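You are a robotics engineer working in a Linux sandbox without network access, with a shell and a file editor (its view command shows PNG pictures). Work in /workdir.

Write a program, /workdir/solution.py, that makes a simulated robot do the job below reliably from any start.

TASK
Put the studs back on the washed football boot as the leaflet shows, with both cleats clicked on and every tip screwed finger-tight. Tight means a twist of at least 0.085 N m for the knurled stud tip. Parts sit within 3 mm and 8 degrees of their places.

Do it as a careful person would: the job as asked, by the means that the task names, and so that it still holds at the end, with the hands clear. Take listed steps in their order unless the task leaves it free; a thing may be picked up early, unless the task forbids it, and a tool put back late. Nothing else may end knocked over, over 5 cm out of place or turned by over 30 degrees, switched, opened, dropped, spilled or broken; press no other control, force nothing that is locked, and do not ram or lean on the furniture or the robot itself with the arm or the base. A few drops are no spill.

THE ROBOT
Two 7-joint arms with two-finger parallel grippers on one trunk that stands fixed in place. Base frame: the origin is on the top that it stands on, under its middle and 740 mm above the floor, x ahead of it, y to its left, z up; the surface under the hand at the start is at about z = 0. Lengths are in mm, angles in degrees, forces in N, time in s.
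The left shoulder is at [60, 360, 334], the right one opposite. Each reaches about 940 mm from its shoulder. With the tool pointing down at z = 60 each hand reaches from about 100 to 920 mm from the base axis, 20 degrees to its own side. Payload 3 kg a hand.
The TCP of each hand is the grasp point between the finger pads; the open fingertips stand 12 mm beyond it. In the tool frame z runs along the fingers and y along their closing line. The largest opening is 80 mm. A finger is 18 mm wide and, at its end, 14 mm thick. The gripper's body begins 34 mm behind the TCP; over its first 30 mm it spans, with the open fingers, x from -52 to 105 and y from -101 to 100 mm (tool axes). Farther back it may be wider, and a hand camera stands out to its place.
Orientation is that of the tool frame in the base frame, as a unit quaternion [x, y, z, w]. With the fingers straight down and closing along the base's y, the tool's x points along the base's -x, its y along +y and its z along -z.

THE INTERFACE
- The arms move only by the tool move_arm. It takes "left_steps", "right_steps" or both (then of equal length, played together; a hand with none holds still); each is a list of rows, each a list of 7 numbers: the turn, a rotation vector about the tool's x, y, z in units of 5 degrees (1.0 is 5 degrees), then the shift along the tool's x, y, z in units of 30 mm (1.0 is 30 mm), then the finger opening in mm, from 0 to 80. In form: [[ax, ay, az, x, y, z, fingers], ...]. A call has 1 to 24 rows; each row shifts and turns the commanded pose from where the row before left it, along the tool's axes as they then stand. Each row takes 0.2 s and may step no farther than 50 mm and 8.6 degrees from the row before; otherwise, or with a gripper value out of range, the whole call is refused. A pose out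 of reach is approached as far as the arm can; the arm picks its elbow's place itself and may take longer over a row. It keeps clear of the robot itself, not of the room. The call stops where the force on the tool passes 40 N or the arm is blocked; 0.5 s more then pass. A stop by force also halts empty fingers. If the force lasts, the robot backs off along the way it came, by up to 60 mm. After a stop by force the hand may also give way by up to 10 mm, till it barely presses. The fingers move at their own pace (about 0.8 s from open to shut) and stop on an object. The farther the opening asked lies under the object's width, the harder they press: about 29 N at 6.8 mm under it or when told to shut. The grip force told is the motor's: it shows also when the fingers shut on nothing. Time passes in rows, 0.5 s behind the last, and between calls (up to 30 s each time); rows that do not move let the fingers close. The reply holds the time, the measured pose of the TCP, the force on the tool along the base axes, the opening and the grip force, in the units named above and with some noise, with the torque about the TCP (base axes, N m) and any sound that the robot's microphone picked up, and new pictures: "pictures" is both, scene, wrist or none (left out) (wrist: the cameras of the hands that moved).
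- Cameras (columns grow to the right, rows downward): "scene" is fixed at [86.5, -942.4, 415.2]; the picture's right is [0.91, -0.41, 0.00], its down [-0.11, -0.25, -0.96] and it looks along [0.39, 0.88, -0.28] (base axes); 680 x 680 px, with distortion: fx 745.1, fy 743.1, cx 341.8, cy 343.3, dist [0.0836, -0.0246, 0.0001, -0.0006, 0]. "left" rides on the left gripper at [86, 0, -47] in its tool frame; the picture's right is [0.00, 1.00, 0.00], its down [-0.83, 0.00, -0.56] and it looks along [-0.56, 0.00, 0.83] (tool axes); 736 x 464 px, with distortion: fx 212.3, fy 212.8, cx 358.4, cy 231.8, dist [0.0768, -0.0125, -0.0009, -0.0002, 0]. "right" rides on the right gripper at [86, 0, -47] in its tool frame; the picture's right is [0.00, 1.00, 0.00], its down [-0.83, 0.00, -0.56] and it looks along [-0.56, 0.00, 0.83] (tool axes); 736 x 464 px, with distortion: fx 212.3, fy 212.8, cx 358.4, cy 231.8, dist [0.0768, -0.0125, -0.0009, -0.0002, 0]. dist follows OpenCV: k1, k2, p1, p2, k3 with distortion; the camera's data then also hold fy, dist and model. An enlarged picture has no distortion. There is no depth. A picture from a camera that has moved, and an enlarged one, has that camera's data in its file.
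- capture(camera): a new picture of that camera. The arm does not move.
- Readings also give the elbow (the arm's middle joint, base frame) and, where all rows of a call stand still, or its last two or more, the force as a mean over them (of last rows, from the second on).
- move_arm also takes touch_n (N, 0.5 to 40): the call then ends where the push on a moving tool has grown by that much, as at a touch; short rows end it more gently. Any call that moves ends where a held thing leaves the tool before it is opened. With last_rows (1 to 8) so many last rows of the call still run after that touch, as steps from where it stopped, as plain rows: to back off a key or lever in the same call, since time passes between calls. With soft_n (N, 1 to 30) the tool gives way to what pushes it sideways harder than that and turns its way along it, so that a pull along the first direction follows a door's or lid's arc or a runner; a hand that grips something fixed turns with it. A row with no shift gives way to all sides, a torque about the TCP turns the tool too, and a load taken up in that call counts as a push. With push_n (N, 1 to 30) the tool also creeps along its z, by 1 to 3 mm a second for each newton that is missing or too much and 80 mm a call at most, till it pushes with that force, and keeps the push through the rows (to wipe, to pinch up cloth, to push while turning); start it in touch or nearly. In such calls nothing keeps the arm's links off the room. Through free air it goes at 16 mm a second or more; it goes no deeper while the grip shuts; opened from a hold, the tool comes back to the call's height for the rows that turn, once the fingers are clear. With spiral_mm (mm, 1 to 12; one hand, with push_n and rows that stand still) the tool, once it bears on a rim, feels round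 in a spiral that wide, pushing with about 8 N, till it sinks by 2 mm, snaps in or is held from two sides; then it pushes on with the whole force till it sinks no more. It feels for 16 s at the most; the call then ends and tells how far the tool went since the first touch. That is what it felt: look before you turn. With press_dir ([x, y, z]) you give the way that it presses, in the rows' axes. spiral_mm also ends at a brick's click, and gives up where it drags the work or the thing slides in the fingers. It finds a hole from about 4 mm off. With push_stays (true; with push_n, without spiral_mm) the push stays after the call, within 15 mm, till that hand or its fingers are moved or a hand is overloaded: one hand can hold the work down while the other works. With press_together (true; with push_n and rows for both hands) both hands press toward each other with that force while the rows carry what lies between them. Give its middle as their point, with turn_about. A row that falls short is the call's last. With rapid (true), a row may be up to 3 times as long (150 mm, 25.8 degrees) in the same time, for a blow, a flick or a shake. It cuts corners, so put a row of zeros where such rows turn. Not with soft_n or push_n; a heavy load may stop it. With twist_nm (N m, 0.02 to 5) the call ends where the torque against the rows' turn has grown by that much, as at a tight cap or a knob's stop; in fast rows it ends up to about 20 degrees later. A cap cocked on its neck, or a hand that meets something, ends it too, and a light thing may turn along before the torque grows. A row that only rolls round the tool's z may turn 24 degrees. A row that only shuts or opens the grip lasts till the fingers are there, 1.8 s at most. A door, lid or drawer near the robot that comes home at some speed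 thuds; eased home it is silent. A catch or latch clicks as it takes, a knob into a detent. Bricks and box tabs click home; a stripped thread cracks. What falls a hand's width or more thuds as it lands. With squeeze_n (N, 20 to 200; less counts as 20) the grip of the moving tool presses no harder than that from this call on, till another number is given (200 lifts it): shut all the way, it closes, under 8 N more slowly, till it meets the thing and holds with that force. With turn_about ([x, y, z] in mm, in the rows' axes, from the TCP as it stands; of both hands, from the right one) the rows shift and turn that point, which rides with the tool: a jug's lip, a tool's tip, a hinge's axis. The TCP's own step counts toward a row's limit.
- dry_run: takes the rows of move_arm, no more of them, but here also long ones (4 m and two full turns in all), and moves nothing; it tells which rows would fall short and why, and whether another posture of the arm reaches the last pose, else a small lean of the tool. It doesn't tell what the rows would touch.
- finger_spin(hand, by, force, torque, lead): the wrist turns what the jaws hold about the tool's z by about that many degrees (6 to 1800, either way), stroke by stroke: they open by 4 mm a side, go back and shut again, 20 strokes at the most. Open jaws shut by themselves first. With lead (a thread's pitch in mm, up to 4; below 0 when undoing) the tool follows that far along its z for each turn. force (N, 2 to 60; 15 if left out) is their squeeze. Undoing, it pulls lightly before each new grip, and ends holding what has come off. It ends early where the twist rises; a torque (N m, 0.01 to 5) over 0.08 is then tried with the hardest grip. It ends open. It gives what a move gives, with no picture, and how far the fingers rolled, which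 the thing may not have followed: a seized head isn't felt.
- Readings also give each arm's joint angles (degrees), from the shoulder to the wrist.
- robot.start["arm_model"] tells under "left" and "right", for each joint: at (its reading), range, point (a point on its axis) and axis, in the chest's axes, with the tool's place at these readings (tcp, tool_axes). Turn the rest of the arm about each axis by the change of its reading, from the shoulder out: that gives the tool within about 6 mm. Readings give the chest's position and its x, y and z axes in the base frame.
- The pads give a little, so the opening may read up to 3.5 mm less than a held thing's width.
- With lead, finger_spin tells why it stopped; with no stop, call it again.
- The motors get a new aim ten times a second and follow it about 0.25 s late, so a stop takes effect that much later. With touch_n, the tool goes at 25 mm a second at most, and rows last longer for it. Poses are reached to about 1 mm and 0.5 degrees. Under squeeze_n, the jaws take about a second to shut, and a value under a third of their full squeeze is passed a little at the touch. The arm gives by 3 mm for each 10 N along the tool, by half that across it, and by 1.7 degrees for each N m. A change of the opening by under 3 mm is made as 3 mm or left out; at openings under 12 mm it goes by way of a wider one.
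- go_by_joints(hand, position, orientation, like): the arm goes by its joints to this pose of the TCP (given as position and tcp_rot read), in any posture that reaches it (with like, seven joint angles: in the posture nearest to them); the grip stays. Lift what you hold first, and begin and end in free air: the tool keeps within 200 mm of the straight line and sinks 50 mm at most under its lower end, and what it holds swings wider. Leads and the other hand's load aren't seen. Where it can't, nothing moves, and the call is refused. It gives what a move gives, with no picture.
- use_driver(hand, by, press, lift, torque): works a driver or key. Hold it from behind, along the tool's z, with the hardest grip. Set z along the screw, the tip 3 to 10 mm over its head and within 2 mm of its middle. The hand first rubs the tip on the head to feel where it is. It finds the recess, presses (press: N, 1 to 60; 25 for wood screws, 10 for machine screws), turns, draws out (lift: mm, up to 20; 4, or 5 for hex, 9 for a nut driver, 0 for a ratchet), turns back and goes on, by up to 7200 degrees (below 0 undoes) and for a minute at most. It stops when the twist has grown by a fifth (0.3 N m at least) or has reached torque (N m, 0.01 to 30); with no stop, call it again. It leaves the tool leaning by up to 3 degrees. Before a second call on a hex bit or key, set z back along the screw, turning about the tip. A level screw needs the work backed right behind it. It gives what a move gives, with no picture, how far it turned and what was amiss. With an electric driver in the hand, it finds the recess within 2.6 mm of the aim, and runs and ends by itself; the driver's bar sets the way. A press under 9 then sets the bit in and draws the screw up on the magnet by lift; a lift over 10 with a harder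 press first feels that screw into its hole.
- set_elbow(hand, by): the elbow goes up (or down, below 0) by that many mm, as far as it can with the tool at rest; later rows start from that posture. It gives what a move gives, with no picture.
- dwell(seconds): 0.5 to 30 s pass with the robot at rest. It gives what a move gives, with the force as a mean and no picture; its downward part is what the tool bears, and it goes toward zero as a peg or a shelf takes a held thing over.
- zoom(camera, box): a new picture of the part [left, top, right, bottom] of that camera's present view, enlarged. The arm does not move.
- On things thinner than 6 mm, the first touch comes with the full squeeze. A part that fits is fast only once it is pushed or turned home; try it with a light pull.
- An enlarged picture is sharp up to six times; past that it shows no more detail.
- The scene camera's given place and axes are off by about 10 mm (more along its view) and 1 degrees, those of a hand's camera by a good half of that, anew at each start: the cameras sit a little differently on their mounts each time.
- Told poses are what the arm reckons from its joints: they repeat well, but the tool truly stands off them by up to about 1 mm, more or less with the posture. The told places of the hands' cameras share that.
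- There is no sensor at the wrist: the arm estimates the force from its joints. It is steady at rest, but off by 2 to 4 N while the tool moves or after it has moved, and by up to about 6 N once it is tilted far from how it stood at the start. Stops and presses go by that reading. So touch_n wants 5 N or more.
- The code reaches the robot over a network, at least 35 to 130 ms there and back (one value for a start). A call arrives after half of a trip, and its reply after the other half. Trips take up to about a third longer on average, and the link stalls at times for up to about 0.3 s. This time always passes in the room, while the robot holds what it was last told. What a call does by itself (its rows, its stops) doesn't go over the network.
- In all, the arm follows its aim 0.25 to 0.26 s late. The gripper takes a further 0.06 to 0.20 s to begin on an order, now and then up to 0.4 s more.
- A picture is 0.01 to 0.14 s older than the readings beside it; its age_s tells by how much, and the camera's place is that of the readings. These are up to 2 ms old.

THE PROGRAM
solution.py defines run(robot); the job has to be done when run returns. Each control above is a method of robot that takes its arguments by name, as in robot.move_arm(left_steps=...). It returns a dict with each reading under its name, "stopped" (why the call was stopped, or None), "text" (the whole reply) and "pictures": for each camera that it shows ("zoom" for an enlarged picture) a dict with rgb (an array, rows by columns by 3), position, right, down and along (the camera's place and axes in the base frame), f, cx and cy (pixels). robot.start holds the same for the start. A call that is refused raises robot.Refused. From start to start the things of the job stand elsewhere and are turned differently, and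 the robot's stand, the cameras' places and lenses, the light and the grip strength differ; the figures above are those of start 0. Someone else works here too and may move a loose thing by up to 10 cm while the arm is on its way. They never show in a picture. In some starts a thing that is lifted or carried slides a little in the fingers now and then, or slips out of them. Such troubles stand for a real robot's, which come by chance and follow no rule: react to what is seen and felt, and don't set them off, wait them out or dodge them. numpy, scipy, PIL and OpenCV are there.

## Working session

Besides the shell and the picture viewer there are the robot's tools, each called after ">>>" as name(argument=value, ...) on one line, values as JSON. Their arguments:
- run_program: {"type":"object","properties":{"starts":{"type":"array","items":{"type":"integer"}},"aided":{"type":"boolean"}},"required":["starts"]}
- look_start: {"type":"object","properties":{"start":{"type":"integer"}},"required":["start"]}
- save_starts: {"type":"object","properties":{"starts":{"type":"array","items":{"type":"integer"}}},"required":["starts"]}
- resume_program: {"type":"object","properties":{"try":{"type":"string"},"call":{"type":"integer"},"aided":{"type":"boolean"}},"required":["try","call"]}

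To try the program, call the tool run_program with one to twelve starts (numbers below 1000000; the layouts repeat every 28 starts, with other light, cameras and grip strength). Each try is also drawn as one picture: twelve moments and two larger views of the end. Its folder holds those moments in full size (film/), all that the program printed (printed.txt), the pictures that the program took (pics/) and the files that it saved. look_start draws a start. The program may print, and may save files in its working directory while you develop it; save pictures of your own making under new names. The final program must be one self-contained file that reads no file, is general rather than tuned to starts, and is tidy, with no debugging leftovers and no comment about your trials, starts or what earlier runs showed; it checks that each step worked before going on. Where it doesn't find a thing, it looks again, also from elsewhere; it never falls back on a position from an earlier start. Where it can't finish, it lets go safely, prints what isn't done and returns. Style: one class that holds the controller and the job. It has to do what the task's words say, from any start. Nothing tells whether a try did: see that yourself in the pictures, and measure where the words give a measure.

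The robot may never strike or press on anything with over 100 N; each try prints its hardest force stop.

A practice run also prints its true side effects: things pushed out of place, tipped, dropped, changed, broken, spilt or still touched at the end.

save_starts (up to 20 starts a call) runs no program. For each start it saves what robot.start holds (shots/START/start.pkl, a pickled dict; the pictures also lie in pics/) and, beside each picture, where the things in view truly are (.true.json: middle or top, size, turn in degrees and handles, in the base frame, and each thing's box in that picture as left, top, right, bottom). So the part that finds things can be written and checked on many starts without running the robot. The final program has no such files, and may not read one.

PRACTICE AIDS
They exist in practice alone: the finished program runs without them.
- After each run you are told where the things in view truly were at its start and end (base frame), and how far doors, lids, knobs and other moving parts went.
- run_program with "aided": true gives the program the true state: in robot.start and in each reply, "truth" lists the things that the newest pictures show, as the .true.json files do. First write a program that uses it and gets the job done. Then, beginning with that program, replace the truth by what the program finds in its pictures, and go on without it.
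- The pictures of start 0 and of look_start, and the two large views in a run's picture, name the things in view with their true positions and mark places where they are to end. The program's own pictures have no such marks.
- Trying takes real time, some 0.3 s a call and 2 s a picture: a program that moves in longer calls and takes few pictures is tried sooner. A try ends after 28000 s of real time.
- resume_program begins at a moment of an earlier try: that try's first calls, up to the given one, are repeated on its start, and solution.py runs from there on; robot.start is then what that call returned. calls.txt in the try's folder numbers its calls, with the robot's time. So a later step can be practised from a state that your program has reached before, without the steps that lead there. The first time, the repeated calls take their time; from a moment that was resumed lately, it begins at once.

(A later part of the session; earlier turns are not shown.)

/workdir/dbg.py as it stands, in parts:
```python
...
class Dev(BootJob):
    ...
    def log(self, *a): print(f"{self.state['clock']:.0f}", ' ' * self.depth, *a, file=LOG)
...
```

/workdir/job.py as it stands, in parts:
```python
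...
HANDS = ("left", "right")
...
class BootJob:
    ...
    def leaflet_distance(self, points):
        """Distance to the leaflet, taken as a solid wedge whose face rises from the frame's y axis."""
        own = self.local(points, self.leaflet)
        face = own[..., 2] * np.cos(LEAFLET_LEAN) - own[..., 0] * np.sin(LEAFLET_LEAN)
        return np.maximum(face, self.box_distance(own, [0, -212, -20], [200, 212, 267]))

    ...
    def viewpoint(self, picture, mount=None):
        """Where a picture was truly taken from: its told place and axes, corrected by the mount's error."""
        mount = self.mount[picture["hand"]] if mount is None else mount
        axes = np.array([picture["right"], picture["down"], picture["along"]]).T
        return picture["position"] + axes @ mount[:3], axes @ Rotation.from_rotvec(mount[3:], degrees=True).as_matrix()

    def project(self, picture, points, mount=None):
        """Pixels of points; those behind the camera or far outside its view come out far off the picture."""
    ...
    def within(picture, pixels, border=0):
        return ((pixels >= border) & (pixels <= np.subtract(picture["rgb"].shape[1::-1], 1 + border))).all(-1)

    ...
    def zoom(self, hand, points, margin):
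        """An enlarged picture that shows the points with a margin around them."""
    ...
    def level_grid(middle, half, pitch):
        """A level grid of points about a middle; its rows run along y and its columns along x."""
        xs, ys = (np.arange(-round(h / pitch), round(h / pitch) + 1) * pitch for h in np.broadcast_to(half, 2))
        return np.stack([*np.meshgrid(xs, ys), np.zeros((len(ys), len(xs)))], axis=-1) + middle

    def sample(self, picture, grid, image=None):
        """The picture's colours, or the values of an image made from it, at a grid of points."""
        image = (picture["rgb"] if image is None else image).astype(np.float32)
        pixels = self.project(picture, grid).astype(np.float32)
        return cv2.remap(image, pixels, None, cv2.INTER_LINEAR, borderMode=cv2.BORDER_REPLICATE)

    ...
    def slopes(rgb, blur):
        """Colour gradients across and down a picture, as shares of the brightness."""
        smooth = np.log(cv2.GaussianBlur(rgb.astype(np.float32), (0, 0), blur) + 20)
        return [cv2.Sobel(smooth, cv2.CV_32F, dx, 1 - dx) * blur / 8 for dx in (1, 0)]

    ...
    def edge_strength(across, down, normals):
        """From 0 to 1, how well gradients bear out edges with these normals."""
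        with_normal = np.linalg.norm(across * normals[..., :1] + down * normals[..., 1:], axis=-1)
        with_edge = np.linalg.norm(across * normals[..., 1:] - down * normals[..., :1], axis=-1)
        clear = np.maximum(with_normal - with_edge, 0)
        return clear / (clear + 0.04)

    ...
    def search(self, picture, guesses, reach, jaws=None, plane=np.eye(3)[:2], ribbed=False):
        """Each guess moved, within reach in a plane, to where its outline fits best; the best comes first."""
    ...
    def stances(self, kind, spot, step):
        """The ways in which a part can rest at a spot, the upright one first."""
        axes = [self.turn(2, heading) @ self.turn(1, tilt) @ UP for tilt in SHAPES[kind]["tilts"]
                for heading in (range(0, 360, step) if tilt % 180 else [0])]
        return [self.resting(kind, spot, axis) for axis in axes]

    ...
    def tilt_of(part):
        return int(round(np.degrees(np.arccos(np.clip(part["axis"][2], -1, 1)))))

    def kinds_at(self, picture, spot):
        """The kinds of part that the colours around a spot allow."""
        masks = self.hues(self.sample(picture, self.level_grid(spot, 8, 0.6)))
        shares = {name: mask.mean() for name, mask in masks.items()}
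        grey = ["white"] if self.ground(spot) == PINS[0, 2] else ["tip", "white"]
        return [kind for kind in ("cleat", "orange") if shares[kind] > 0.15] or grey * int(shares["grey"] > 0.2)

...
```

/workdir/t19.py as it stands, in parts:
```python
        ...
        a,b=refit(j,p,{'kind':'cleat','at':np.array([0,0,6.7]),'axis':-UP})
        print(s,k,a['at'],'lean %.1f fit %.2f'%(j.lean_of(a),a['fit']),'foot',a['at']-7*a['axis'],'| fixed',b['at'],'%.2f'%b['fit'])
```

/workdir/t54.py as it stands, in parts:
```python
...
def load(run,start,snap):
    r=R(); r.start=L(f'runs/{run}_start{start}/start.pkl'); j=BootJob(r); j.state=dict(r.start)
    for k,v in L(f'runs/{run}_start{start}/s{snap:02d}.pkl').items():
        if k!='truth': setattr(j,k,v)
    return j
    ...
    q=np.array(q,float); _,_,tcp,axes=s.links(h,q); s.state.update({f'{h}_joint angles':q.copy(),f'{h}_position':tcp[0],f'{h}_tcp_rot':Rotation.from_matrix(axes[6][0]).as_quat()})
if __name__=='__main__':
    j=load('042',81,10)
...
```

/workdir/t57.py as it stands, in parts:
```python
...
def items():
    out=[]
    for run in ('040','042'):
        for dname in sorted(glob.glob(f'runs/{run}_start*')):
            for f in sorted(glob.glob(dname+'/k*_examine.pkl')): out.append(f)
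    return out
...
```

View /tmp/a.png

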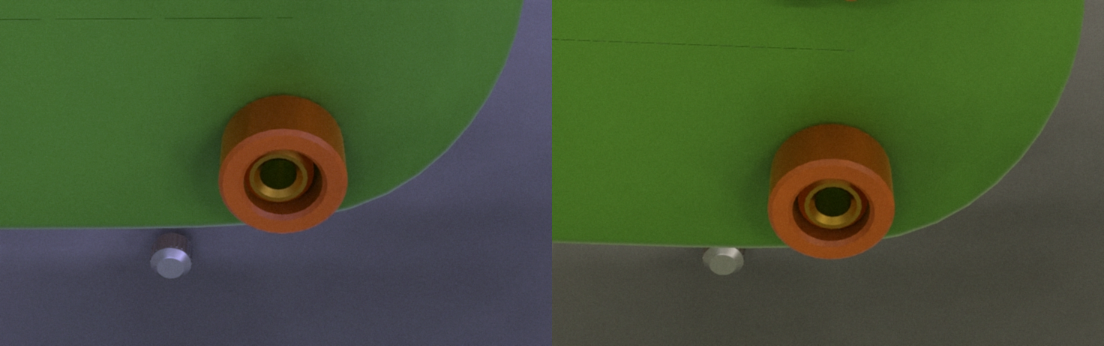

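```bash
cd /workdir
python3 - <<'EOF'
import re,glob,numpy as np
n=0;starts=set();tot=0
for f in sorted(glob.glob('runs/04[2367]_start*/log.txt')+glob.glob('runs/051_start*/log.txt')):
    L=open(f).read().split('\n'); last=-99; tot+=1
    for i,l in enumerate(L):
        if 'slipped out' in l and 'RAISED' in l:
            t=int(l.split()[0])
            if t==last: continue
            last=t
            pk=[(int(x.split()[0]),x) for x in L[:i] if ' examine ' in x]
            ds=[int(x.split()[0]) for x in L[:i] if 'descend' in x]
            p=re.search(r'p\[(.*?)\]',l); kind=re.search(r"the (\w+)( collar)? slipped",l)[1]
            at=re.search(r'\[(.*?)\]',pk[-1][1])
            print(f[5:17].strip('/l'),t,kind,l.split()[1],'dt',t-ds[-1],'from',at and np.array(at[1].split(),float).round(),'at',p and np.array(p[1].split(),float).round()); n+=1; starts.add(f)
print(n,len(starts),tot)
EOF
```

```text
042_start63 133 cleat travel dt 13 from [414.  26.   7.] at [202.  15. 201.]
042_start65 853 white travel dt 9 from [347. 210.  20.] at [461.  86. 237.]
042_start65 2167 tip travel dt 7 from [480.  48.   8.] at [388. -21. 270.]
042_start69 243 orange leave dt 3 from [262. 226.  21.] at [263. 225.  44.]
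042_start81 518 tip travel dt 25 from [ 321. -188.    8.] at [383.  -0. 266.]
043_start107 1048 white travel dt 10 from [441.  19.   4.] at [409. -33. 118.]
043_start108 1539 tip travel dt 7 from [482.  24.   7.] at [515. -10.  91.]
043_start109 446 cleat travel dt 6 from [143.  10.   7.] at [357. 104.  63.]
043_start109 1043 tip travel dt 10 from [400.  12.   8.] at [366. -21. 116.]
043_start109 2077 tip travel dt 14 from [442.   6.   8.] at [319. -99. 247.]
043_start109 2364 tip leave dt 3 from [440.   8.   8.] at [440.   8.  68.]
043_start93 1171 tip leave dt 5 from [ 201. -164.    8.] at [319.  45. 218.]
046_start113 363 tip put_aside dt 20 from [167.  83.   8.] at [512. 254.  26.]
046_start113 646 cleat put_aside dt 22 from [208. 338.   7.] at [ 314. -387.   33.]
046_start113 1557 white travel dt 9 from [334. 328.  20.] at [319. 192. 189.]
046_start113 1992 tip travel dt 9 from [ 149. -262.    8.] at [ 175. -234.  173.]
046_start122 815 tip travel dt 9 from [157.  -8.   8.] at [179.  56. 168.]
046_start122 1001 tip put_aside dt 11 from [164.  -6.   7.] at [161. -12.  70.]
046_start122 1163 tip travel dt 11 from [ 359. -163.   26.] at [370.  22. 268.]
046_start122 1586 tip leave dt 4 from [ 160. -130.    8.] at [ 160. -131.   70.]
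046_start130 250 tip travel dt 7 from [ 277. -219.    8.] at [507. -75. 572.]
047_start136 952 white travel dt 9 from [479.  32.   4.] at [350. -74. 216.]
047_start141 680 orange leave dt 3 from [355. 374.  21.] at [355. 374.  80.]
047_start141 799 orange travel dt 12 from [375. 419.  21.] at [574. 311. 251.]
047_start141 1228 white travel dt 9 from [420. 399.  20.] at [385. 167. 160.]
047_start142 580 tip travel dt 6 from [481. -20.   8.] at [427.  -2. 175.]
047_start142 1060 white leave dt 3 from [385. 224.  20.] at [385. 224.  79.]
047_start158 580 tip travel dt 6 from [519. 113.   8.] at [525. 106. 244.]
047_start158 646 tip travel dt 7 from [ 414. -300.    8.] at [ 414. -212.  165.]
047_start158 1374 tip leave dt 4 from [401. -95.   8.] at [424. -83. 169.]
051_start12 397 tip travel dt 11 from [ 227. -290.    8.] at [440. 108. 147.]
051_start12 629 tip travel dt 11 from [331. 221.   8.] at [387. 140. 176.]
051_start12 1021 tip leave dt 3 from [398. -21.   7.] at [426.  25. 110.]
051_start2 851 tip travel dt 18 from [ 204. -173.    8.] at [466. -92. 207.]
051_start7 784 tip travel dt 6 from [162.  11.   8.] at [183.  13. 157.]
051_start7 868 tip travel dt 12 from [188.   1.   7.] at [171.  -8. 183.]
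051_start7 1221 tip travel dt 33 from [ 326. -348.    7.] at [139.  98. 211.]
37 18 60
```

```bash
cd /workdir; awk '$1>=560 && $1<=720' runs/047_start142/log.txt | cut -c1-250 | head -30; echo ...; grep -n "no tip is" runs/047_start142/log.txt; awk '$1>=2000' runs/047_start142/log.txt | grep -v "examine .* None\|descend\|bare" | cut -c1-260 | head -60
```

```text
567   examine right -> (tip [480.8 -19.8   8. ]  2.00) k26 w21.1  
574     descend [ 0.6 -0.1 -0. ] 
580   travel RAISED Trouble('the tip slipped out of the fingers') p[427.1  -1.6 175.4] F[1.  2.9 1.8] w0.0 g23.8 [  36.5    7.9    7.7  134.6   -1.2   37.3 -153.8]
580  next_step RAISED Trouble('the tip slipped out of the fingers') 
598   examine left -> None k27 w20.7  
598  survey [427.1  -1.6 175.4] -> None {'peg board': '[356.3 205.5  69.8]', 'block': '[ 320.4 -351.4   90. ]'} t[ 315 -470]2.0 t[ 386 -226]2.0 t[ 203 -172]2.0 t[ 435 -144]2.0 t[379 -13]2.0 w[307 144]1.7 w[324 192]1.7 w[388 221]1.7 w[405 268]1.7 
612    excess left tip [-21.  91. 150.] -> -3.4  
631     examine right -> None k28 w0.0  
631    survey [269.8  -7.7 150.3] -> None {'peg board': '[352.7 206.8  70. ]', 'block': '[ 318.1 -353.4   90. ]'} t[ 315 -470]2.0 t[ 386 -226]2.0 t[ 203 -172]2.0 t[ 435 -144]2.0 t[379 -13]2.0 w[304 145]1.7 w[321 192]1.7 w[384 223]1.7 w[401 269]1.7 cp
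631   make_good left tip [-21.  91. 150.] -> False  cpu6
631   plan_fetch 5 <l [156   0   0   0   0] c2.4 (tip [ 434.8 -143.7    8. ]  2.00)> 
653   examine left -> (tip [ 433.5 -142.9    8. ]  2.00) k29 w21.1  
660     descend [ 0.3  0.6 -0.3] 
674     check_grip left -> (tip [-0.1  0.4 11. ]  0.61) k30 w12.9  
674      bare [270.   -7.5 150.3] -> False  
674     sight_seat left [-21.  91. 150.] -> [270.   -7.5 150.3] k31 w12.9  
679       descend [ 0.3 -0.2 -3.1] 
681    offer left [-21.  91. 150.] -> None p[269.2  -8.1 170. ] F[-0.3 -1.7  1.1] w12.9 g31.5 sunk0.5 held[-0.2  0.4 11.1] 
...
233:1944  next_step RAISED Trouble('no tip is to be found within reach') 
260:2306  next_step RAISED Trouble('no tip is to be found within reach') 
2046   survey [[ 191.2  -98.6] [ 361.2  151.4] [ 411.2  -98.6] [ 361.2  -> None {'peg board': '[354.7 206.3  70. ]', 'block': '[ 319.6 -352.1   90. ]'} t[ 247 -121]1.1 cpu14
2046   plan_fetch 1 None cpu23
2138   plan_fetch 1 None cpu24
2258   survey [[ 201.2   71.4] [ 461.2   51.4] [ 461.2 -248.6] [ 201.2  -> None {'peg board': '[354.6 206.2  70.1]', 'block': '[ 318.6 -351.6   90. ]'}  cpu18
2306   survey [[ 311.2  331.4] [ 521.2  281.4] [ 591.2    1.4] [ 311.2  -> None {'peg board': '[353.1 208.5  69.8]', 'block': '[ 320.1 -352.1   90. ]'}  cpu13
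2306  next_step RAISED Trouble('no tip is to be found within reach') 
2379    examine left -> (tip [577.4 163.4   6.8] [-1.0, -0.04, 0.0] 2.00) k103 w0.0  
2379   survey [[ 191.2  -98.6] [ 361.2  151.4] [ 411.2  -98.6] [ 361.2  -> None {'peg board': '[354.6 206.2  70. ]', 'block': '[ 320.1 -352.1   90. ]'} t[577 163]2.0 cpu16
2379   plan_fetch 1 <r [-178   44    0   -2    9] c1.6 (tip [577.4 163.4   6.8] [-1.0, -0.04, 0.0] 2.00)> 
2400   examine right -> (tip [578.1 163.7   6.8] [-1.0, -0.07, 0.0] 2.00) k104 w21.1  
2411    check_grip right -> (tip [-1.9  0.4 11.1] [-0.72, 0.0, -0.7] 0.52) k105 w12.6  
2439   put_aside right left right -> None <r [] c5.8 (tip [ 358.1 -377.1   26. ]  2.00)> cpu5
2439   plan_fetch 1 <l [0 0 0 0 0] c0.3 (tip [ 358.1 -377.1   26. ]  2.00)> 
2458   examine left -> (tip [ 356.6 -378.5   26. ]  2.00) k106 w21.1  
2473     check_grip left -> (tip [-0.3  0.1 10.5]  0.67) k107 w12.9  
2473     sight_seat left [ 29.  -50.  146.4] -> [ 318.8 -150.   146.7] k108 w12.9  
2481    offer left [ 29.  -50.  146.4] -> None p[ 319.1 -150.3  165.3] F[-0.2  1.1 -0.7] w12.9 g31.5 sunk1.0 held[-0.3  0.1 10.5] 
2538    ! finger_spin [] None 400.0 3 63.9 -140.9
2565    ! finger_spin [] the twist at the wrist rose to the torque asked for 129.0 3 -140.9 -59.7
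2565   screw_in left [ 29.  -50.  146.4] -> None p[ 317.8 -151.1  165. ] F[-0.8 -0.5 -0.3] w21.4 g0.0 
2570   excess left tip [ 29.  -50.  146.4] -> -0.3  
2571  next_step  -> None DONE boot[ 292.  -100.1   -1.3] cpu29
```

```bash
cd /workdir; awk '$1>=1640 && $1<=2380' runs/047_start142/log.txt | grep "survey\|plan_fetch\|RAISED\|examine .* (" | cut -c1-60,130-260 | head -40; sed -n 1026,1043p job.py; sed -n 1078,1148p job.py; sed -n 1192,1226p job.py
```

```text
1728   survey [[ 191.2  -98.6] [ 361.2  151.4] [ 411.2  -98.319.6 -352.1   90. ]'}  cpu14
1882   survey [[ 201.2   71.4] [ 461.2   51.4] [ 461.2 -248.319.1 -351.6   90. ]'} t[ 247 -121]1.1 cpu14
1882   plan_fetch 1 None cpu24
1944   survey [[ 311.2  331.4] [ 521.2  281.4] [ 591.2    1.320.1 -351.6   90. ]'} t[ 247 -121]1.1 cpu9
1944   plan_fetch 1 None cpu22
1944  next_step RAISED Trouble('no tip is to be found within
1944   plan_fetch 1 None cpu24
2046   survey [[ 191.2  -98.6] [ 361.2  151.4] [ 411.2  -98.319.6 -352.1   90. ]'} t[ 247 -121]1.1 cpu14
2046   plan_fetch 1 None cpu23
2138   plan_fetch 1 None cpu24
2258   survey [[ 201.2   71.4] [ 461.2   51.4] [ 461.2 -248.318.6 -351.6   90. ]'}  cpu18
2306   survey [[ 311.2  331.4] [ 521.2  281.4] [ 591.2    1.320.1 -352.1   90. ]'}  cpu13
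2306  next_step RAISED Trouble('no tip is to be found within
2379    examine left -> (tip [577.4 163.4   6.8] [-1.0, -0.0
2379   survey [[ 191.2  -98.6] [ 361.2  151.4] [ 411.2  -98.320.1 -352.1   90. ]'} t[577 163]2.0 cpu16
2379   plan_fetch 1 <r [-178   44    0   -2    9] c1.6 (tip 
    def table_grid(self, level, pitch):
        return self.level_grid([self.boot[0] / 2 + 210, self.boot[1], level], (self.boot[0] / 2 + 190, 590), pitch)

    @staticmethod
    def hues(rgb):
        """Masks of the blue, the orange and the colourless pixels, and how brown each pixel is."""
        red, green, blue = np.moveaxis(np.log(rgb + 6), -1, 0)
        return {"cleat": blue - red > 0.55, "orange": red - green > 0.5, "grey": abs(red - blue) < 0.25,
                "brown": np.clip(np.minimum(red - blue, 5 * (red - green)), 0, 0.6)}

    def tiles(self, spot):
        """Enlarged pictures of the table around a spot, by whichever hand can look down on it."""
        for hand in self.handiest(spot):
            if self.look_down(hand, spot, (400, 440)):
                return [self.photograph(hand, [left, top, left + 250, top + 157])
                        for top in (24, 165) for left in (121, 355)]
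        return []

    def round_spots(self, picture, grid):
        """Places on a grid where the picture has edges all around, as a small part has, each with its roundness."""
        pitch = np.linalg.norm(grid[0, 1] - grid[0, 0])
        shown = self.sight_map(picture, grid)
        if not shown.any():
            return []
        left, top, width, height = cv2.boundingRect(shown.astype(np.uint8))
        window = np.s_[max(top - 15, 0):top + height + 15, max(left - 15, 0):left + width + 15]
        grid, shown = grid[window], shown[window]
        across, down = self.slopes(self.sample(picture, grid), 1.5)
        sides = []
        for normal in np.exp(2j * np.pi * np.arange(12) / 12):
            spoke = np.zeros((27, 27), np.uint8)
            for step in np.arange(4.5, 10, 0.4) * normal / pitch:
                spoke[13 + round(step.imag), 13 + round(step.real)] = 1
            strength = self.edge_strength(across, down, np.array([normal.real, normal.imag]))
            sides.append(cv2.dilate(strength, spoke, borderValue=0))
        roundness = cv2.GaussianBlur(np.sort(sides, axis=0)[1:7].mean(0), (0, 0), 2)
        peaks = shown & (roundness > 0.47) & (roundness == cv2.dilate(roundness, np.ones((21, 21))))
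        return zip(grid[peaks], roundness[peaks])

    def stances(self, kind, spot, step):
        """The ways in which a part can rest at a spot, the upright one first."""
        axes = [self.turn(2, heading) @ self.turn(1, tilt) @ UP for tilt in SHAPES[kind]["tilts"]
                for heading in (range(0, 360, step) if tilt % 180 else [0])]
        return [self.resting(kind, spot, axis) for axis in axes]

    def resting(self, kind, spot, axis):
        """A part with this axis that rests on the ground at a spot."""
        part = {"kind": kind, "at": np.r_[spot[:2], 0.0], "axis": axis}
        return {**part, "at": part["at"] + (self.ground(spot) - self.underside(part)) * UP}

    @staticmethod
    def underside(part):
        """The height of a part's lowest point."""
        radius, level = SHAPES[part["kind"]]["profile"].T
        upright = part["axis"][2]
        return part["at"][2] + (level * upright - radius * np.sqrt(max(1 - upright ** 2, 0))).min()

    @staticmethod
    def tilt_of(part):
        return int(round(np.degrees(np.arccos(np.clip(part["axis"][2], -1, 1)))))

    def kinds_at(self, picture, spot):
        """The kinds of part that the colours around a spot allow."""
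        masks = self.hues(self.sample(picture, self.level_grid(spot, 8, 0.6)))
        shares = {name: mask.mean() for name, mask in masks.items()}
        grey = ["white"] if self.ground(spot) == PINS[0, 2] else ["tip", "white"]
        return [kind for kind in ("cleat", "orange") if shares[kind] > 0.15] or grey * int(shares["grey"] > 0.2)

    def is_fixture(self, spot):
        """Whether what shows at a spot is a seat, a bolt of the stand or a part of the robot."""
        own = self.local(spot, self.boot)
        return cdist([own], SEATS + 3 * UP).min() < 12 or cdist([own], BOLTS).min() < 18 or self.base_room(spot) < 0

    def parts_in(self, picture, grid):
        """The parts that a picture from high above shows on a grid; until seen closely they count as upright."""
        eye = self.viewpoint(picture)[0]
        found = []
        for spot, roundness in self.round_spots(picture, grid):
            if self.is_fixture(spot) or spot[2] > SOLE and self.boot_distance(spot[None] - 20 * UP)[0] > -3:
                continue
            spot = spot + (eye - spot) * (self.ground(spot) + 7 - spot[2]) / (eye[2] - spot[2])
            guesses = [part for kind in self.kinds_at(picture, spot) for part in self.stances(kind, spot, 45)]
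            if guesses:
                best = max(self.search(picture, guesses, 10),
                           key=lambda part: part["fit"] - self.tilt_of(part) % 180 / 900 * (part["kind"] != "tip"))
                if best["fit"] > 0.4:
                    found.append({**self.resting(best["kind"], best["at"], UP), "merit": best["fit"] + roundness})
        return found

    def examine(self, hand, listed):
        """Looks closely at a listed part and lists it anew. Tells what it is and how it rests, or None if gone."""
        def credit(part):
            points, tangents = self.ribs(picture, part)
            knurl = self.borne_out(picture, slopes, points + part["at"], tangents) - 0.2 if len(points) else []
            return part["fit"] + np.sum(knurl) / 225 - 0.06 * (part["kind"] == "white")

        picture = self.zoom(hand, listed["at"], 24)
        self.loose = [known for known in self.loose if known is not listed]
        guesses = [guess for kind in self.kinds_at(picture, listed["at"])
                   for guess in self.stances(kind, listed["at"], 12)]
        ranked = self.search(picture, guesses, 12, ribbed=True) if guesses else []
        likeliest = {(guess["kind"], self.tilt_of(guess)): guess for guess in ranked[::-1]}
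        picture = self.cut_out(picture, listed["at"], 24, 8)
        slopes = self.slopes(picture["rgb"], max(0.9, 0.2 * self.scale_at(picture, listed["at"])))
        fitted = [self.refine(picture, guess, np.diag([3, 3, 0.1]), UP if self.tilt_of(guess) % 180 else None)
                  for guess in ranked[1:6] + list(likeliest.values())]
        known = 0.04 * (listed.get("merit") == SURE)
        best = max(fitted, key=lambda part: credit(part) + known * self.alike(part, listed), default=None)
        if best is None or credit(best) + self.all_round(picture, slopes, best) < 0.76 or self.is_fixture(best["at"]):
            self.blanks.append(listed)
            return None
        if best["kind"] in COLLARS and best["axis"] @ listed["axis"] < -0.5:
            best["axis"] = -best["axis"]
        self.loose = [known for known in self.loose if np.linalg.norm(known["at"] - best["at"]) > 11]
        self.loose.append({**self.resting(best["kind"], best["at"], best["axis"]), "merit": SURE})
        return self.loose[-1]

    @staticmethod
    def alike(first, second):
        """Whether two parts are of one kind and rest the same way."""
        return first["kind"] == second["kind"] and first["axis"] @ second["axis"] > 0.96

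    # ------------------------------------------------------------------ ways in and out
```

```bash
cd /workdir; ls runs/047_start142/pics | wc -l; sed -n 657,724p job.py; sed -n 941,953p job.py; cat > t72.py <<'EOF'
from t54 import *
import glob,json,os
j=load('047',142,13); at=np.array([577.4,163.4,7.0]); print(j.leaflet, j.leaflet_distance(at[None]))
ims=[]
for f in sorted(glob.glob('runs/047_start142/pics/*zoom.json'),key=lambda f:int(os.path.basename(f).split('_')[0])):
    c=json.load(open(f)); c={k:np.array(v) if isinstance(v,list) else v for k,v in c.items()}
    n=int(os.path.basename(f).split('_')[0])
    if c['f']>700 or n<450: continue
    c['hand']='left'; c['rgb']=np.zeros((461,736,3))
    px=j.project(c,at)
    if not j.within(c,px,10): continue
    im=cv2.imread(f[:-4]+'png'); x,y=px.astype(int)
    big=cv2.copyMakeBorder(im,40,40,40,40,0)[y:y+80,x:x+80]
    big=cv2.resize(big,(160,160),interpolation=cv2.INTER_CUBIC); cv2.putText(big,f"{n} {np.linalg.norm(c['position']-at):.0f}",(2,12),0,.45,(0,255,255)); ims.append(big)
print(len(ims))
while len(ims)%7: ims.append(ims[0]*0)
cv2.imwrite('/tmp/a.png',np.vstack([np.hstack(ims[i:i+7]) for i in range(0,len(ims),7)]))
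EOF
python3 t72.py
```

```text
548
    def in_sight(self, picture, points):
        """Which points lie in the picture and are hidden neither by the room nor by the arms."""
        shown = self.within(picture, self.project(picture, points), 16)
        ends = points[shown]
        sight = self.viewpoint(picture)[0] - ends
        rays = ends[:, None] + sight[:, None] * np.linspace(0, 0.9, 45)[:, None] ** 1.5
        lens = self.lens[picture["hand"]]
        in_tool = -sight @ self.viewpoint(picture)[1] @ [lens["right"], lens["down"], lens["along"]]
        gaps = [self.room_distance(rays).min(1), self.seat_distance(rays).min(1),
                *(self.base_distance(h, rays).min(1) for h in HANDS),
                np.where(abs(in_tool[:, 1]) < -in_tool[:, 0] * (picture["opening"] / 2 + 26) / 77,
                         in_tool[:, 2] + 0.85 * in_tool[:, 0], 1)]
        for hand, joints in picture["arms"].items():
            balls, radii = (self.arm_balls if hand == picture["hand"] else self.all_balls)(hand, joints)
            offsets = balls - ends[:, None]
            shares = np.clip(np.einsum("nki,ni->nk", offsets, sight) / (sight ** 2).sum(1, keepdims=True), 0, 0.9)
            gaps.append((np.linalg.norm(offsets - shares[..., None] * sight[:, None], axis=-1) - radii).min(1))
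        shown[shown] = np.minimum.reduce(gaps) > 0
        return shown

    def sight_map(self, picture, grid):
        """Which points of a fine grid are in sight."""
        coarse = self.in_sight(picture, grid[3::6, 3::6]).astype(np.uint8)
        return cv2.resize(coarse, grid.shape[1::-1], interpolation=cv2.INTER_NEAREST) > 0

    @staticmethod
    def level_grid(middle, half, pitch):
        """A level grid of points about a middle; its rows run along y and its columns along x."""
        xs, ys = (np.arange(-round(h / pitch), round(h / pitch) + 1) * pitch for h in np.broadcast_to(half, 2))
        return np.stack([*np.meshgrid(xs, ys), np.zeros((len(ys), len(xs)))], axis=-1) + middle

    def sample(self, picture, grid, image=None):
        """The picture's colours, or the values of an image made from it, at a grid of points."""
        image = (picture["rgb"] if image is None else image).astype(np.float32)
        pixels = self.project(picture, grid).astype(np.float32)
        return cv2.remap(image, pixels, None, cv2.INTER_LINEAR, borderMode=cv2.BORDER_REPLICATE)

    def can_see(self, eye, target, margin):
        """Whether the line of sight to a part passes everything else by a margin."""
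        sight = np.linspace(target + 2 * UP, eye, 40)[1:]
        return min(self.room_distance(sight).min(), self.low_distance(sight, target).min()) > margin

    def look_at(self, hand, target, distances, attitudes, raised=0.0):
        """Takes the easiest posture, if any, in which the target shows so many degrees over the picture's middle."""
        self.park(self.other(hand), target)
        lens, found = self.lens[hand], []
        sight = self.turn(1, raised) @ lens["along"]
        for distance, (yaw, tilt) in itertools.product(distances, attitudes):
            axes = self.attitude(yaw, tilt)
            posture = self.best_posture(hand, target - axes @ (lens["position"] + distance * sight), axes)
            if posture and self.free_air(hand, posture[0]).min() > 15:
                found.append(posture)
        if found:
            self.travel(hand, min(found, key=itemgetter(1))[0])
            self.call("dwell", seconds=0.5)
        return bool(found)

    def look_down(self, hand, target, heights):
        """Brings a hand's camera about straight over the target, and tells whether it could."""
        return self.look_at(hand, target, heights, itertools.product((0, 180, -25, 25, 155, 205), (14, 22)), raised=15)

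    def handiest(self, spot):
        """The hands, first the one whose shoulder is at the easier distance from a spot."""
        return sorted(self.sole, key=lambda hand: abs(np.linalg.norm((spot - self.shoulder[hand])[:2]) - 480))

    # ------------------------------------------------------------------ the boot and the leaflet

    @staticmethod
    def slopes(rgb, blur):
        """Colour gradients across and down a picture, as shares of the brightness."""
        smooth = np.log(cv2.GaussianBlur(rgb.astype(np.float32), (0, 0), blur) + 20)
        return [cv2.Sobel(smooth, cv2.CV_32F, dx, 1 - dx) * blur / 8 for dx in (1, 0)]

    @staticmethod
    def edge_strength(across, down, normals):
        """From 0 to 1, how well gradients bear out edges with these normals."""
        with_normal = np.linalg.norm(across * normals[..., :1] + down * normals[..., 1:], axis=-1)
        with_edge = np.linalg.norm(across * normals[..., 1:] - down * normals[..., :1], axis=-1)
        clear = np.maximum(with_normal - with_edge, 0)
        return clear / (clear + 0.04)

[ 418. -444.    1.] [392.53]
21
```

View /tmp/a.png

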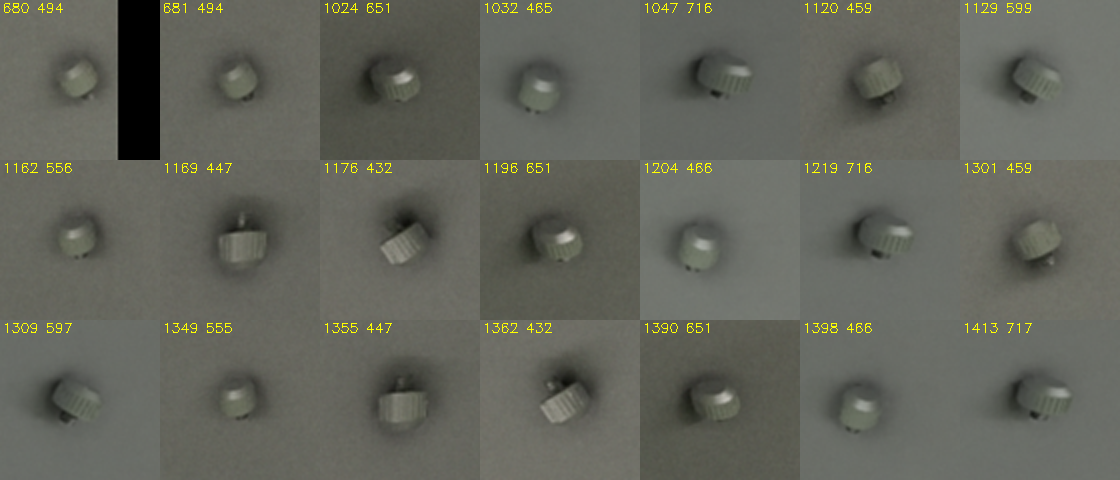

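```bash
cd /workdir; cat > t73.py <<'EOF'
from t54 import *
import glob,json,os
def pics(run,start,j,lo=0,hi=1e9):
    for f in sorted(glob.glob(f'runs/{run}_start{start}/pics/*zoom.json'),key=lambda f:int(os.path.basename(f).split('_')[0])):
        c=json.load(open(f)); c={k:np.array(v) if isinstance(v,list) else v for k,v in c.items()}
        n=int(os.path.basename(f).split('_')[0])
        if c['f']>700 or not lo<=n<=hi: continue
        c['hand']=min(HANDS,key=lambda h:abs(j.lens[h]['f']*736/250-c['f']))
        c['rgb']=cv2.imread(f[:-4]+'png')[...,::-1]/j.tint[c['hand']]; c['opening']=0; c['arms']={}; c['n']=n
        yield c
def roundness(j,picture,grid):
    pitch=0.8
    across, down = j.slopes(j.sample(picture, grid), 1.5)
    sides = []
    for normal in np.exp(2j * np.pi * np.arange(12) / 12):
        spoke = np.zeros((27, 27), np.uint8)
        for step in np.arange(4.5, 10, 0.4) * normal / pitch:
            spoke[13 + round(step.imag), 13 + round(step.real)] = 1
        strength = j.edge_strength(across, down, np.array([normal.real, normal.imag]))
        sides.append(cv2.dilate(strength, spoke, borderValue=0))
    return cv2.GaussianBlur(np.sort(sides, axis=0)[1:7].mean(0), (0, 0), 2)
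if __name__=='__main__':
    j=load('047',142,13); at=np.array([577.4,163.4,7.0]); print([j.lens[h]['f']*736/250 for h in HANDS], j.tint)
    for c in pics('047',142,j,450):
        if not j.within(c,j.project(c,at),10): continue
        g=j.level_grid([*at[:2],12],30,0.8); r=roundness(j,c,g); spot=g.reshape(-1,3)[r.argmax()]
        eye=j.viewpoint(c)[0]; spot = spot + (eye - spot) * (7 - spot[2]) / (eye[2] - spot[2])
        ks=j.kinds_at(c,spot)
        best=max(j.search(c,j.stances('tip',spot,45),10),key=lambda p:p['fit'])
        print(c['n'],c['hand'],c['f'],'round %.2f'%r.max(),'bg %.2f'%np.median(r),(spot-at).round(),ks,'fit %.2f'%best['fit'],j.tilt_of(best))
EOF
python3 t73.py
```

```text
[625.0112, 625.0112] {'left': array([1.02, 1.05, 0.92], dtype=float32), 'right': array([1.01, 1.02, 0.96], dtype=float32)}
680 left 631.3 round 0.69 bg 0.03 [-1. -1.  0.] ['tip', 'white'] fit 0.56 51
681 left 631.0 round 0.70 bg 0.04 [-1. -1.  0.] ['tip', 'white'] fit 0.57 51
1024 left 631.0 round 0.63 bg 0.05 [0. 0. 0.] ['tip', 'white'] fit 0.54 135
1032 left 631.3 round 0.62 bg 0.02 [ 7. -6.  0.] ['tip', 'white'] fit 0.51 135
1047 left 631.0 round 0.53 bg 0.02 [ -3. -10.   0.] ['tip', 'white'] fit 0.47 51
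1120 left 631.0 round 0.61 bg 0.04 [-1. -1.  0.] ['tip', 'white'] fit 0.47 51
1129 left 631.0 round 0.58 bg 0.02 [ 1. -8.  0.] ['tip', 'white'] fit 0.45 135
1162 left 631.3 round 0.64 bg 0.04 [-1. -1.  0.] ['tip', 'white'] fit 0.50 51
1169 left 657.1 round 0.65 bg 0.03 [-1.  0.  0.] ['tip', 'white'] fit 0.50 90
1176 left 631.3 round 0.62 bg 0.03 [ 6. -6.  0.] ['tip', 'white'] fit 0.52 90
1196 left 631.0 round 0.63 bg 0.05 [1. 0. 0.] ['tip', 'white'] fit 0.53 135
1204 left 631.3 round 0.63 bg 0.02 [ 6. -7.  0.] ['tip', 'white'] fit 0.50 51
1219 left 631.0 round 0.52 bg 0.02 [-5. -9.  0.] ['tip', 'white'] fit 0.43 51
1301 left 631.0 round 0.60 bg 0.03 [-1. -1.  0.] ['tip', 'white'] fit 0.45 51
1309 left 631.0 round 0.56 bg 0.02 [ 2. -8.  0.] ['tip', 'white'] fit 0.51 135
1349 left 631.3 round 0.65 bg 0.04 [-1. -1.  0.] ['tip', 'white'] fit 0.50 51
1355 left 657.1 round 0.66 bg 0.03 [-1.  0.  0.] ['tip', 'white'] fit 0.52 51
1362 left 631.3 round 0.63 bg 0.03 [ 6. -7.  0.] ['tip', 'white'] fit 0.48 180
1390 left 631.0 round 0.64 bg 0.05 [0. 0. 0.] ['tip', 'white'] fit 0.57 135
1398 left 631.3 round 0.62 bg 0.02 [ 7. -6.  0.] ['tip', 'white'] fit 0.50 135
1413 left 631.0 round 0.53 bg 0.02 [-4. -9.  0.] ['tip', 'white'] fit 0.46 51
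```

```bash
cd /workdir; cat > t74.py <<'EOF'
from t54 import *
import glob,os
j=load('047',142,13); at=np.array([577.4,163.4,7.0]); ims=[]
for f in sorted(glob.glob('runs/047_start142/k*_examine.pkl')):
    p=L(f)
    if np.linalg.norm((p['args'][1]['at']-at)[:2])<30:
        print(f[-16:],p['hand'],p['args'][1],p['result'],np.linalg.norm(p['position']-at).round())
        ims.append(cv2.resize(np.clip(p['rgb'].astype('f4'),0,255).astype('u1')[...,::-1],(552,346)))
while len(ims)%2: ims.append(ims[0]*0)
cv2.imwrite('/tmp/a.png',np.vstack([np.hstack(ims[i:i+2]) for i in range(0,len(ims),2)]))
EOF
python3 t74.py; sed -n 877,1025p job.py
```

```text
k027_examine.pkl left {'kind': 'tip', 'at': array([576.58, 157.43,   8.  ]), 'axis': array([0., 0., 1.]), 'merit': np.float64(0.9734292612742291)} None 188.0
k082_examine.pkl left {'kind': 'tip', 'at': array([580.95, 157.25,   8.  ]), 'axis': array([0., 0., 1.]), 'merit': np.float64(1.139279465263108)} None 278.0
k103_examine.pkl left {'kind': 'tip', 'at': array([573.82, 160.61,   8.  ]), 'axis': array([0., 0., 1.]), 'merit': np.float64(1.2057499991429197)} {'kind': 'tip', 'at': array([577.36, 163.4 ,   6.85]), 'axis': array([-1.  , -0.04,  0.  ]), 'merit': 2.0} 279.0
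k104_examine.pkl right {'kind': 'tip', 'at': array([577.36, 163.4 ,   6.85]), 'axis': array([-1.  , -0.04,  0.  ]), 'merit': 2.0} {'kind': 'tip', 'at': array([578.09, 163.69,   6.85]), 'axis': array([-1.  , -0.07,  0.  ]), 'merit': 2.0} 139.0
    def outline(self, picture, part, jaws=None):
        """Points (from its middle) and tangents of the edges that a part shows; jaws or a slab may hide some."""
        profile, middle, axis = SHAPES[part["kind"]]["profile"], part["at"], part["axis"]
        eye = self.viewpoint(picture)[0] - middle
        toward = self.unit(eye - (eye @ axis) * axis + 1e-6 * np.cross(axis, [0.6, 0.8, 0]))
        frame = np.array([toward, np.cross(axis, toward), axis])
        eye = frame @ eye
        points, tangents = [], []
        for radius, level in profile[profile[:, 0] > 0]:
            angles = np.linspace(0, 2 * np.pi, int(7 * radius), endpoint=False)
            points.append(np.c_[radius * np.cos(angles), radius * np.sin(angles), np.full(len(angles), level)])
            tangents.append(np.c_[-np.sin(angles), np.cos(angles), 0 * angles])
        for (r0, h0), (r1, h1) in zip(profile, profile[1:]):
            cosine = (r0 + (r1 - r0) * (eye[2] - h0) / (h1 - h0)) / max(eye[0], 1e-6) if h1 > h0 else 2
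            for sine in np.sqrt(1 - cosine ** 2) * np.array([1, -1]) if abs(cosine) < 1 else ():
                ends = np.array([[r0 * cosine, r0 * sine, h0], [r1 * cosine, r1 * sine, h1]])
                points.append(np.linspace(*ends, int((h1 - h0) / 0.9) + 2)[1:-1])
                tangents.append(np.tile(self.unit(ends[1] - ends[0]), (len(points[-1]), 1)))
        points, tangents = np.vstack(points), np.vstack(tangents)
        sight = points[:, None] + self.unit(eye - points)[:, None] * np.arange(0.4, 20, 0.5)[:, None]
        cells = np.clip(np.stack([sight[..., 2] + 10, np.hypot(sight[..., 0], sight[..., 1])]) * 20, 0, 399).astype(int)
        section = cv2.fillPoly(np.zeros((400, 400), np.uint8), [np.round((profile + [0, 10]) * 20).astype(np.int32)], 1)
        hidden = cv2.erode(section, np.ones((5, 5)))[cells[0], cells[1]].any(1)
        if jaws is not None:
            place, axes, opening = jaws
            x, y, z = np.moveaxis((sight @ frame + middle - place) @ axes, -1, 0)
            hidden |= ((abs(x) < 10) & (z < FINGERTIP + 0.7) & (abs(abs(y) - opening / 2 - 7) < 7.9)).any(1)
        elif self.slab_distance(middle) < 25:
            hidden |= (self.slab_distance(sight[:, 2::4] @ frame + middle) < -0.3).any(1)
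        return points[~hidden] @ frame, tangents[~hidden] @ frame

    def ribs(self, picture, part):
        """Points (from its middle) and tangents of the knurl that a tip shows in an enlarged picture."""
        axis = part["axis"]
        side = np.cross(axis, self.unit(self.viewpoint(picture)[0] - part["at"]))
        count = int(90 * np.linalg.norm(side)) * (part["kind"] == "tip")
        angles, side = np.linspace(-1.2, 1.2, count), self.unit(side)
        spiral = np.c_[6.85 * np.cos(angles), 6.85 * np.sin(angles), np.arange(count) * 0.382 % 1 * 6 - 1.5]
        points = spiral @ [np.cross(side, axis), side, axis]
        points = points[self.slab_distance(points + part["at"] + 9 * np.cross(side, axis)) > 0]
        return points, np.tile(axis, (len(points), 1))

    def edges_in(self, picture, points, tangents):
        """Pixels and normals of edge points."""
        pixels, ahead = self.project(picture, np.array([points, points + 0.1 * tangents]))
        return pixels, self.unit(ahead - pixels)[:, ::-1] * [1, -1]

    def scale_at(self, picture, point):
        """Pixels to the millimetre at a point."""
        place, axes = self.viewpoint(picture)
        return picture["f"] / max((point - place) @ axes[:, 2], 1.0)

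    def cut_out(self, picture, point, radius, scale):
        """The part of an enlarged picture around a point, at no more than so many pixels to the millimetre."""
        factor = min(1.0, scale / self.scale_at(picture, point))
        rgb = cv2.resize(picture["rgb"], None, fx=factor, fy=factor, interpolation=cv2.INTER_AREA)
        half = int(1.3 * radius * factor * self.scale_at(picture, point)) + 1
        left, top = np.round(factor * self.project(picture, point)) - half
        rgb = cv2.warpAffine(rgb, np.array([[1, 0, -left], [0, 1, -top]]), (2 * half, 2 * half),
                             borderMode=cv2.BORDER_REPLICATE)
        return {**picture, "rgb": rgb, "f": picture["f"] * factor,
                "cx": (picture["cx"] + 0.5) * factor - 0.5 - left, "cy": (picture["cy"] + 0.5) * factor - 0.5 - top}

    @staticmethod
    def slopes(rgb, blur):
        """Colour gradients across and down a picture, as shares of the brightness."""
        smooth = np.log(cv2.GaussianBlur(rgb.astype(np.float32), (0, 0), blur) + 20)
        return [cv2.Sobel(smooth, cv2.CV_32F, dx, 1 - dx) * blur / 8 for dx in (1, 0)]

    @staticmethod
    def edge_strength(across, down, normals):
        """From 0 to 1, how well gradients bear out edges with these normals."""
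        with_normal = np.linalg.norm(across * normals[..., :1] + down * normals[..., 1:], axis=-1)
        with_edge = np.linalg.norm(across * normals[..., 1:] - down * normals[..., :1], axis=-1)
        clear = np.maximum(with_normal - with_edge, 0)
        return clear / (clear + 0.04)

    def borne_out(self, picture, slopes, points, tangents):
        """From 0 to 1, how well a picture's gradients bear out each of these edge points."""
        pixels, normals = self.edges_in(picture, points, tangents)
        across, down = (cv2.remap(slope, np.float32([pixels]), None, cv2.INTER_LINEAR)[0] for slope in slopes)
        return self.edge_strength(across, down, normals)

    def all_round(self, picture, slopes, part):
        """From 0 to 1, how well a part's outline shows in its weaker directions, given the picture's contrast."""
        points, tangents = self.outline(picture, part)
        if len(points) < 10:
            return 0.0
        gain = 0.08 / np.clip(np.percentile(np.linalg.norm(np.concatenate(slopes, axis=-1), axis=-1), 90), 0.016, 0.08)
        strengths = self.borne_out(picture, gain * np.array(slopes), points + part["at"], tangents)
        normals = self.edges_in(picture, points + part["at"], tangents)[1]
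        sectors = np.degrees(np.arctan2(normals[:, 1], normals[:, 0])) % 180 // 30
        return np.sort([strengths[sectors == sector].mean() for sector in np.unique(sectors)])[:3].mean()

    def search(self, picture, guesses, reach, jaws=None, plane=np.eye(3)[:2], ribbed=False):
        """Each guess moved, within reach in a plane, to where its outline fits best; the best comes first."""
        shifts = self.level_grid([0, 0, 0], reach, 0.35).reshape(-1, 3)[:, :2]
        shifts = shifts[np.linalg.norm(shifts, axis=1) <= reach] @ plane
        picture = self.cut_out(picture, guesses[0]["at"], reach + 16, 3.5)
        across, down = self.slopes(picture["rgb"], 1.1)
        maps = [self.edge_strength(across, down, np.array([np.cos(a), np.sin(a)])) for a in np.arange(12) * np.pi / 12]
        border = 20
        maps = np.pad(np.array(maps, np.float32), [(0, 0), (border, border), (border, border)])
        moved = self.project(picture, guesses[0]["at"] + shifts) - self.project(picture, guesses[0]["at"])
        span = int(abs(moved).max()) + 2
        columns, rows = np.round(moved).astype(int).T + span
        found = []
        for guess in guesses:
            edges = [self.outline(picture, guess, jaws), *[self.ribs(picture, guess)] * ribbed]
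            points, tangents = map(np.vstack, zip(*edges))
            pixels, normals = self.edges_in(picture, points + guess["at"], tangents)
            total = np.zeros((2 * span + 1, 2 * span + 1), np.float32)
            bins = np.round(np.arctan2(normals[:, 1], normals[:, 0]) * 12 / np.pi).astype(int) % 12
            for (column, row), facing in zip(np.round(pixels).astype(int) + border - span, bins):
                window = maps[facing, max(row, 0):row + len(total), max(column, 0):column + len(total)]
                if window.shape == total.shape:
                    total += window
            score = total[rows, columns] / max(len(pixels), 20)
            found.append({**guess, "at": guess["at"] + shifts[score.argmax()], "fit": score.max()})
        return sorted(found, key=lambda part: -part["fit"])

    def refine(self, picture, part, play, hinge=None, jaws=None):
        """The part's pose fitted finely; play holds its likely shifts as rows, and it may turn about the hinge."""
        freedoms = 3 + (hinge is not None)
        values, sizes = np.zeros(freedoms), np.linalg.norm(play, axis=1)

        def posed(values):
            spin = Rotation.from_rotvec(np.zeros(3) if hinge is None else hinge * values[3] * 8, degrees=True)
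            return part["at"] + values[:3] @ self.unit(play), spin.as_matrix()

        def fit(values):
            middle, spin = posed(values)
            return self.borne_out(picture, slopes, middle + points @ spin.T, tangents @ spin.T).mean()

        for blur in (0.3, 0.15):
            middle, spin = posed(values)
            moved = {**part, "at": middle, "axis": spin @ part["axis"]}
            points, tangents = np.array(self.outline(picture, moved, jaws)) @ spin
            if len(points) < 10:
                return {**part, "fit": 0.0}
            slopes = self.slopes(picture["rgb"], max(0.9, blur * self.scale_at(picture, middle)))
            simplex = np.vstack([values, values + 1.5 * blur * np.eye(freedoms)])
            values = minimize(lambda v: 0.01 * ((v[:3] / sizes) ** 2).sum() - fit(v), values, method="Nelder-Mead",
                              options={"initial_simplex": simplex, "xatol": 0.02, "fatol": 1e-3}).x
        middle, spin = posed(values)
        return {**part, "at": middle, "axis": spin @ part["axis"], "fit": fit(values)}

    # ------------------------------------------------------------------ the survey of the table
```

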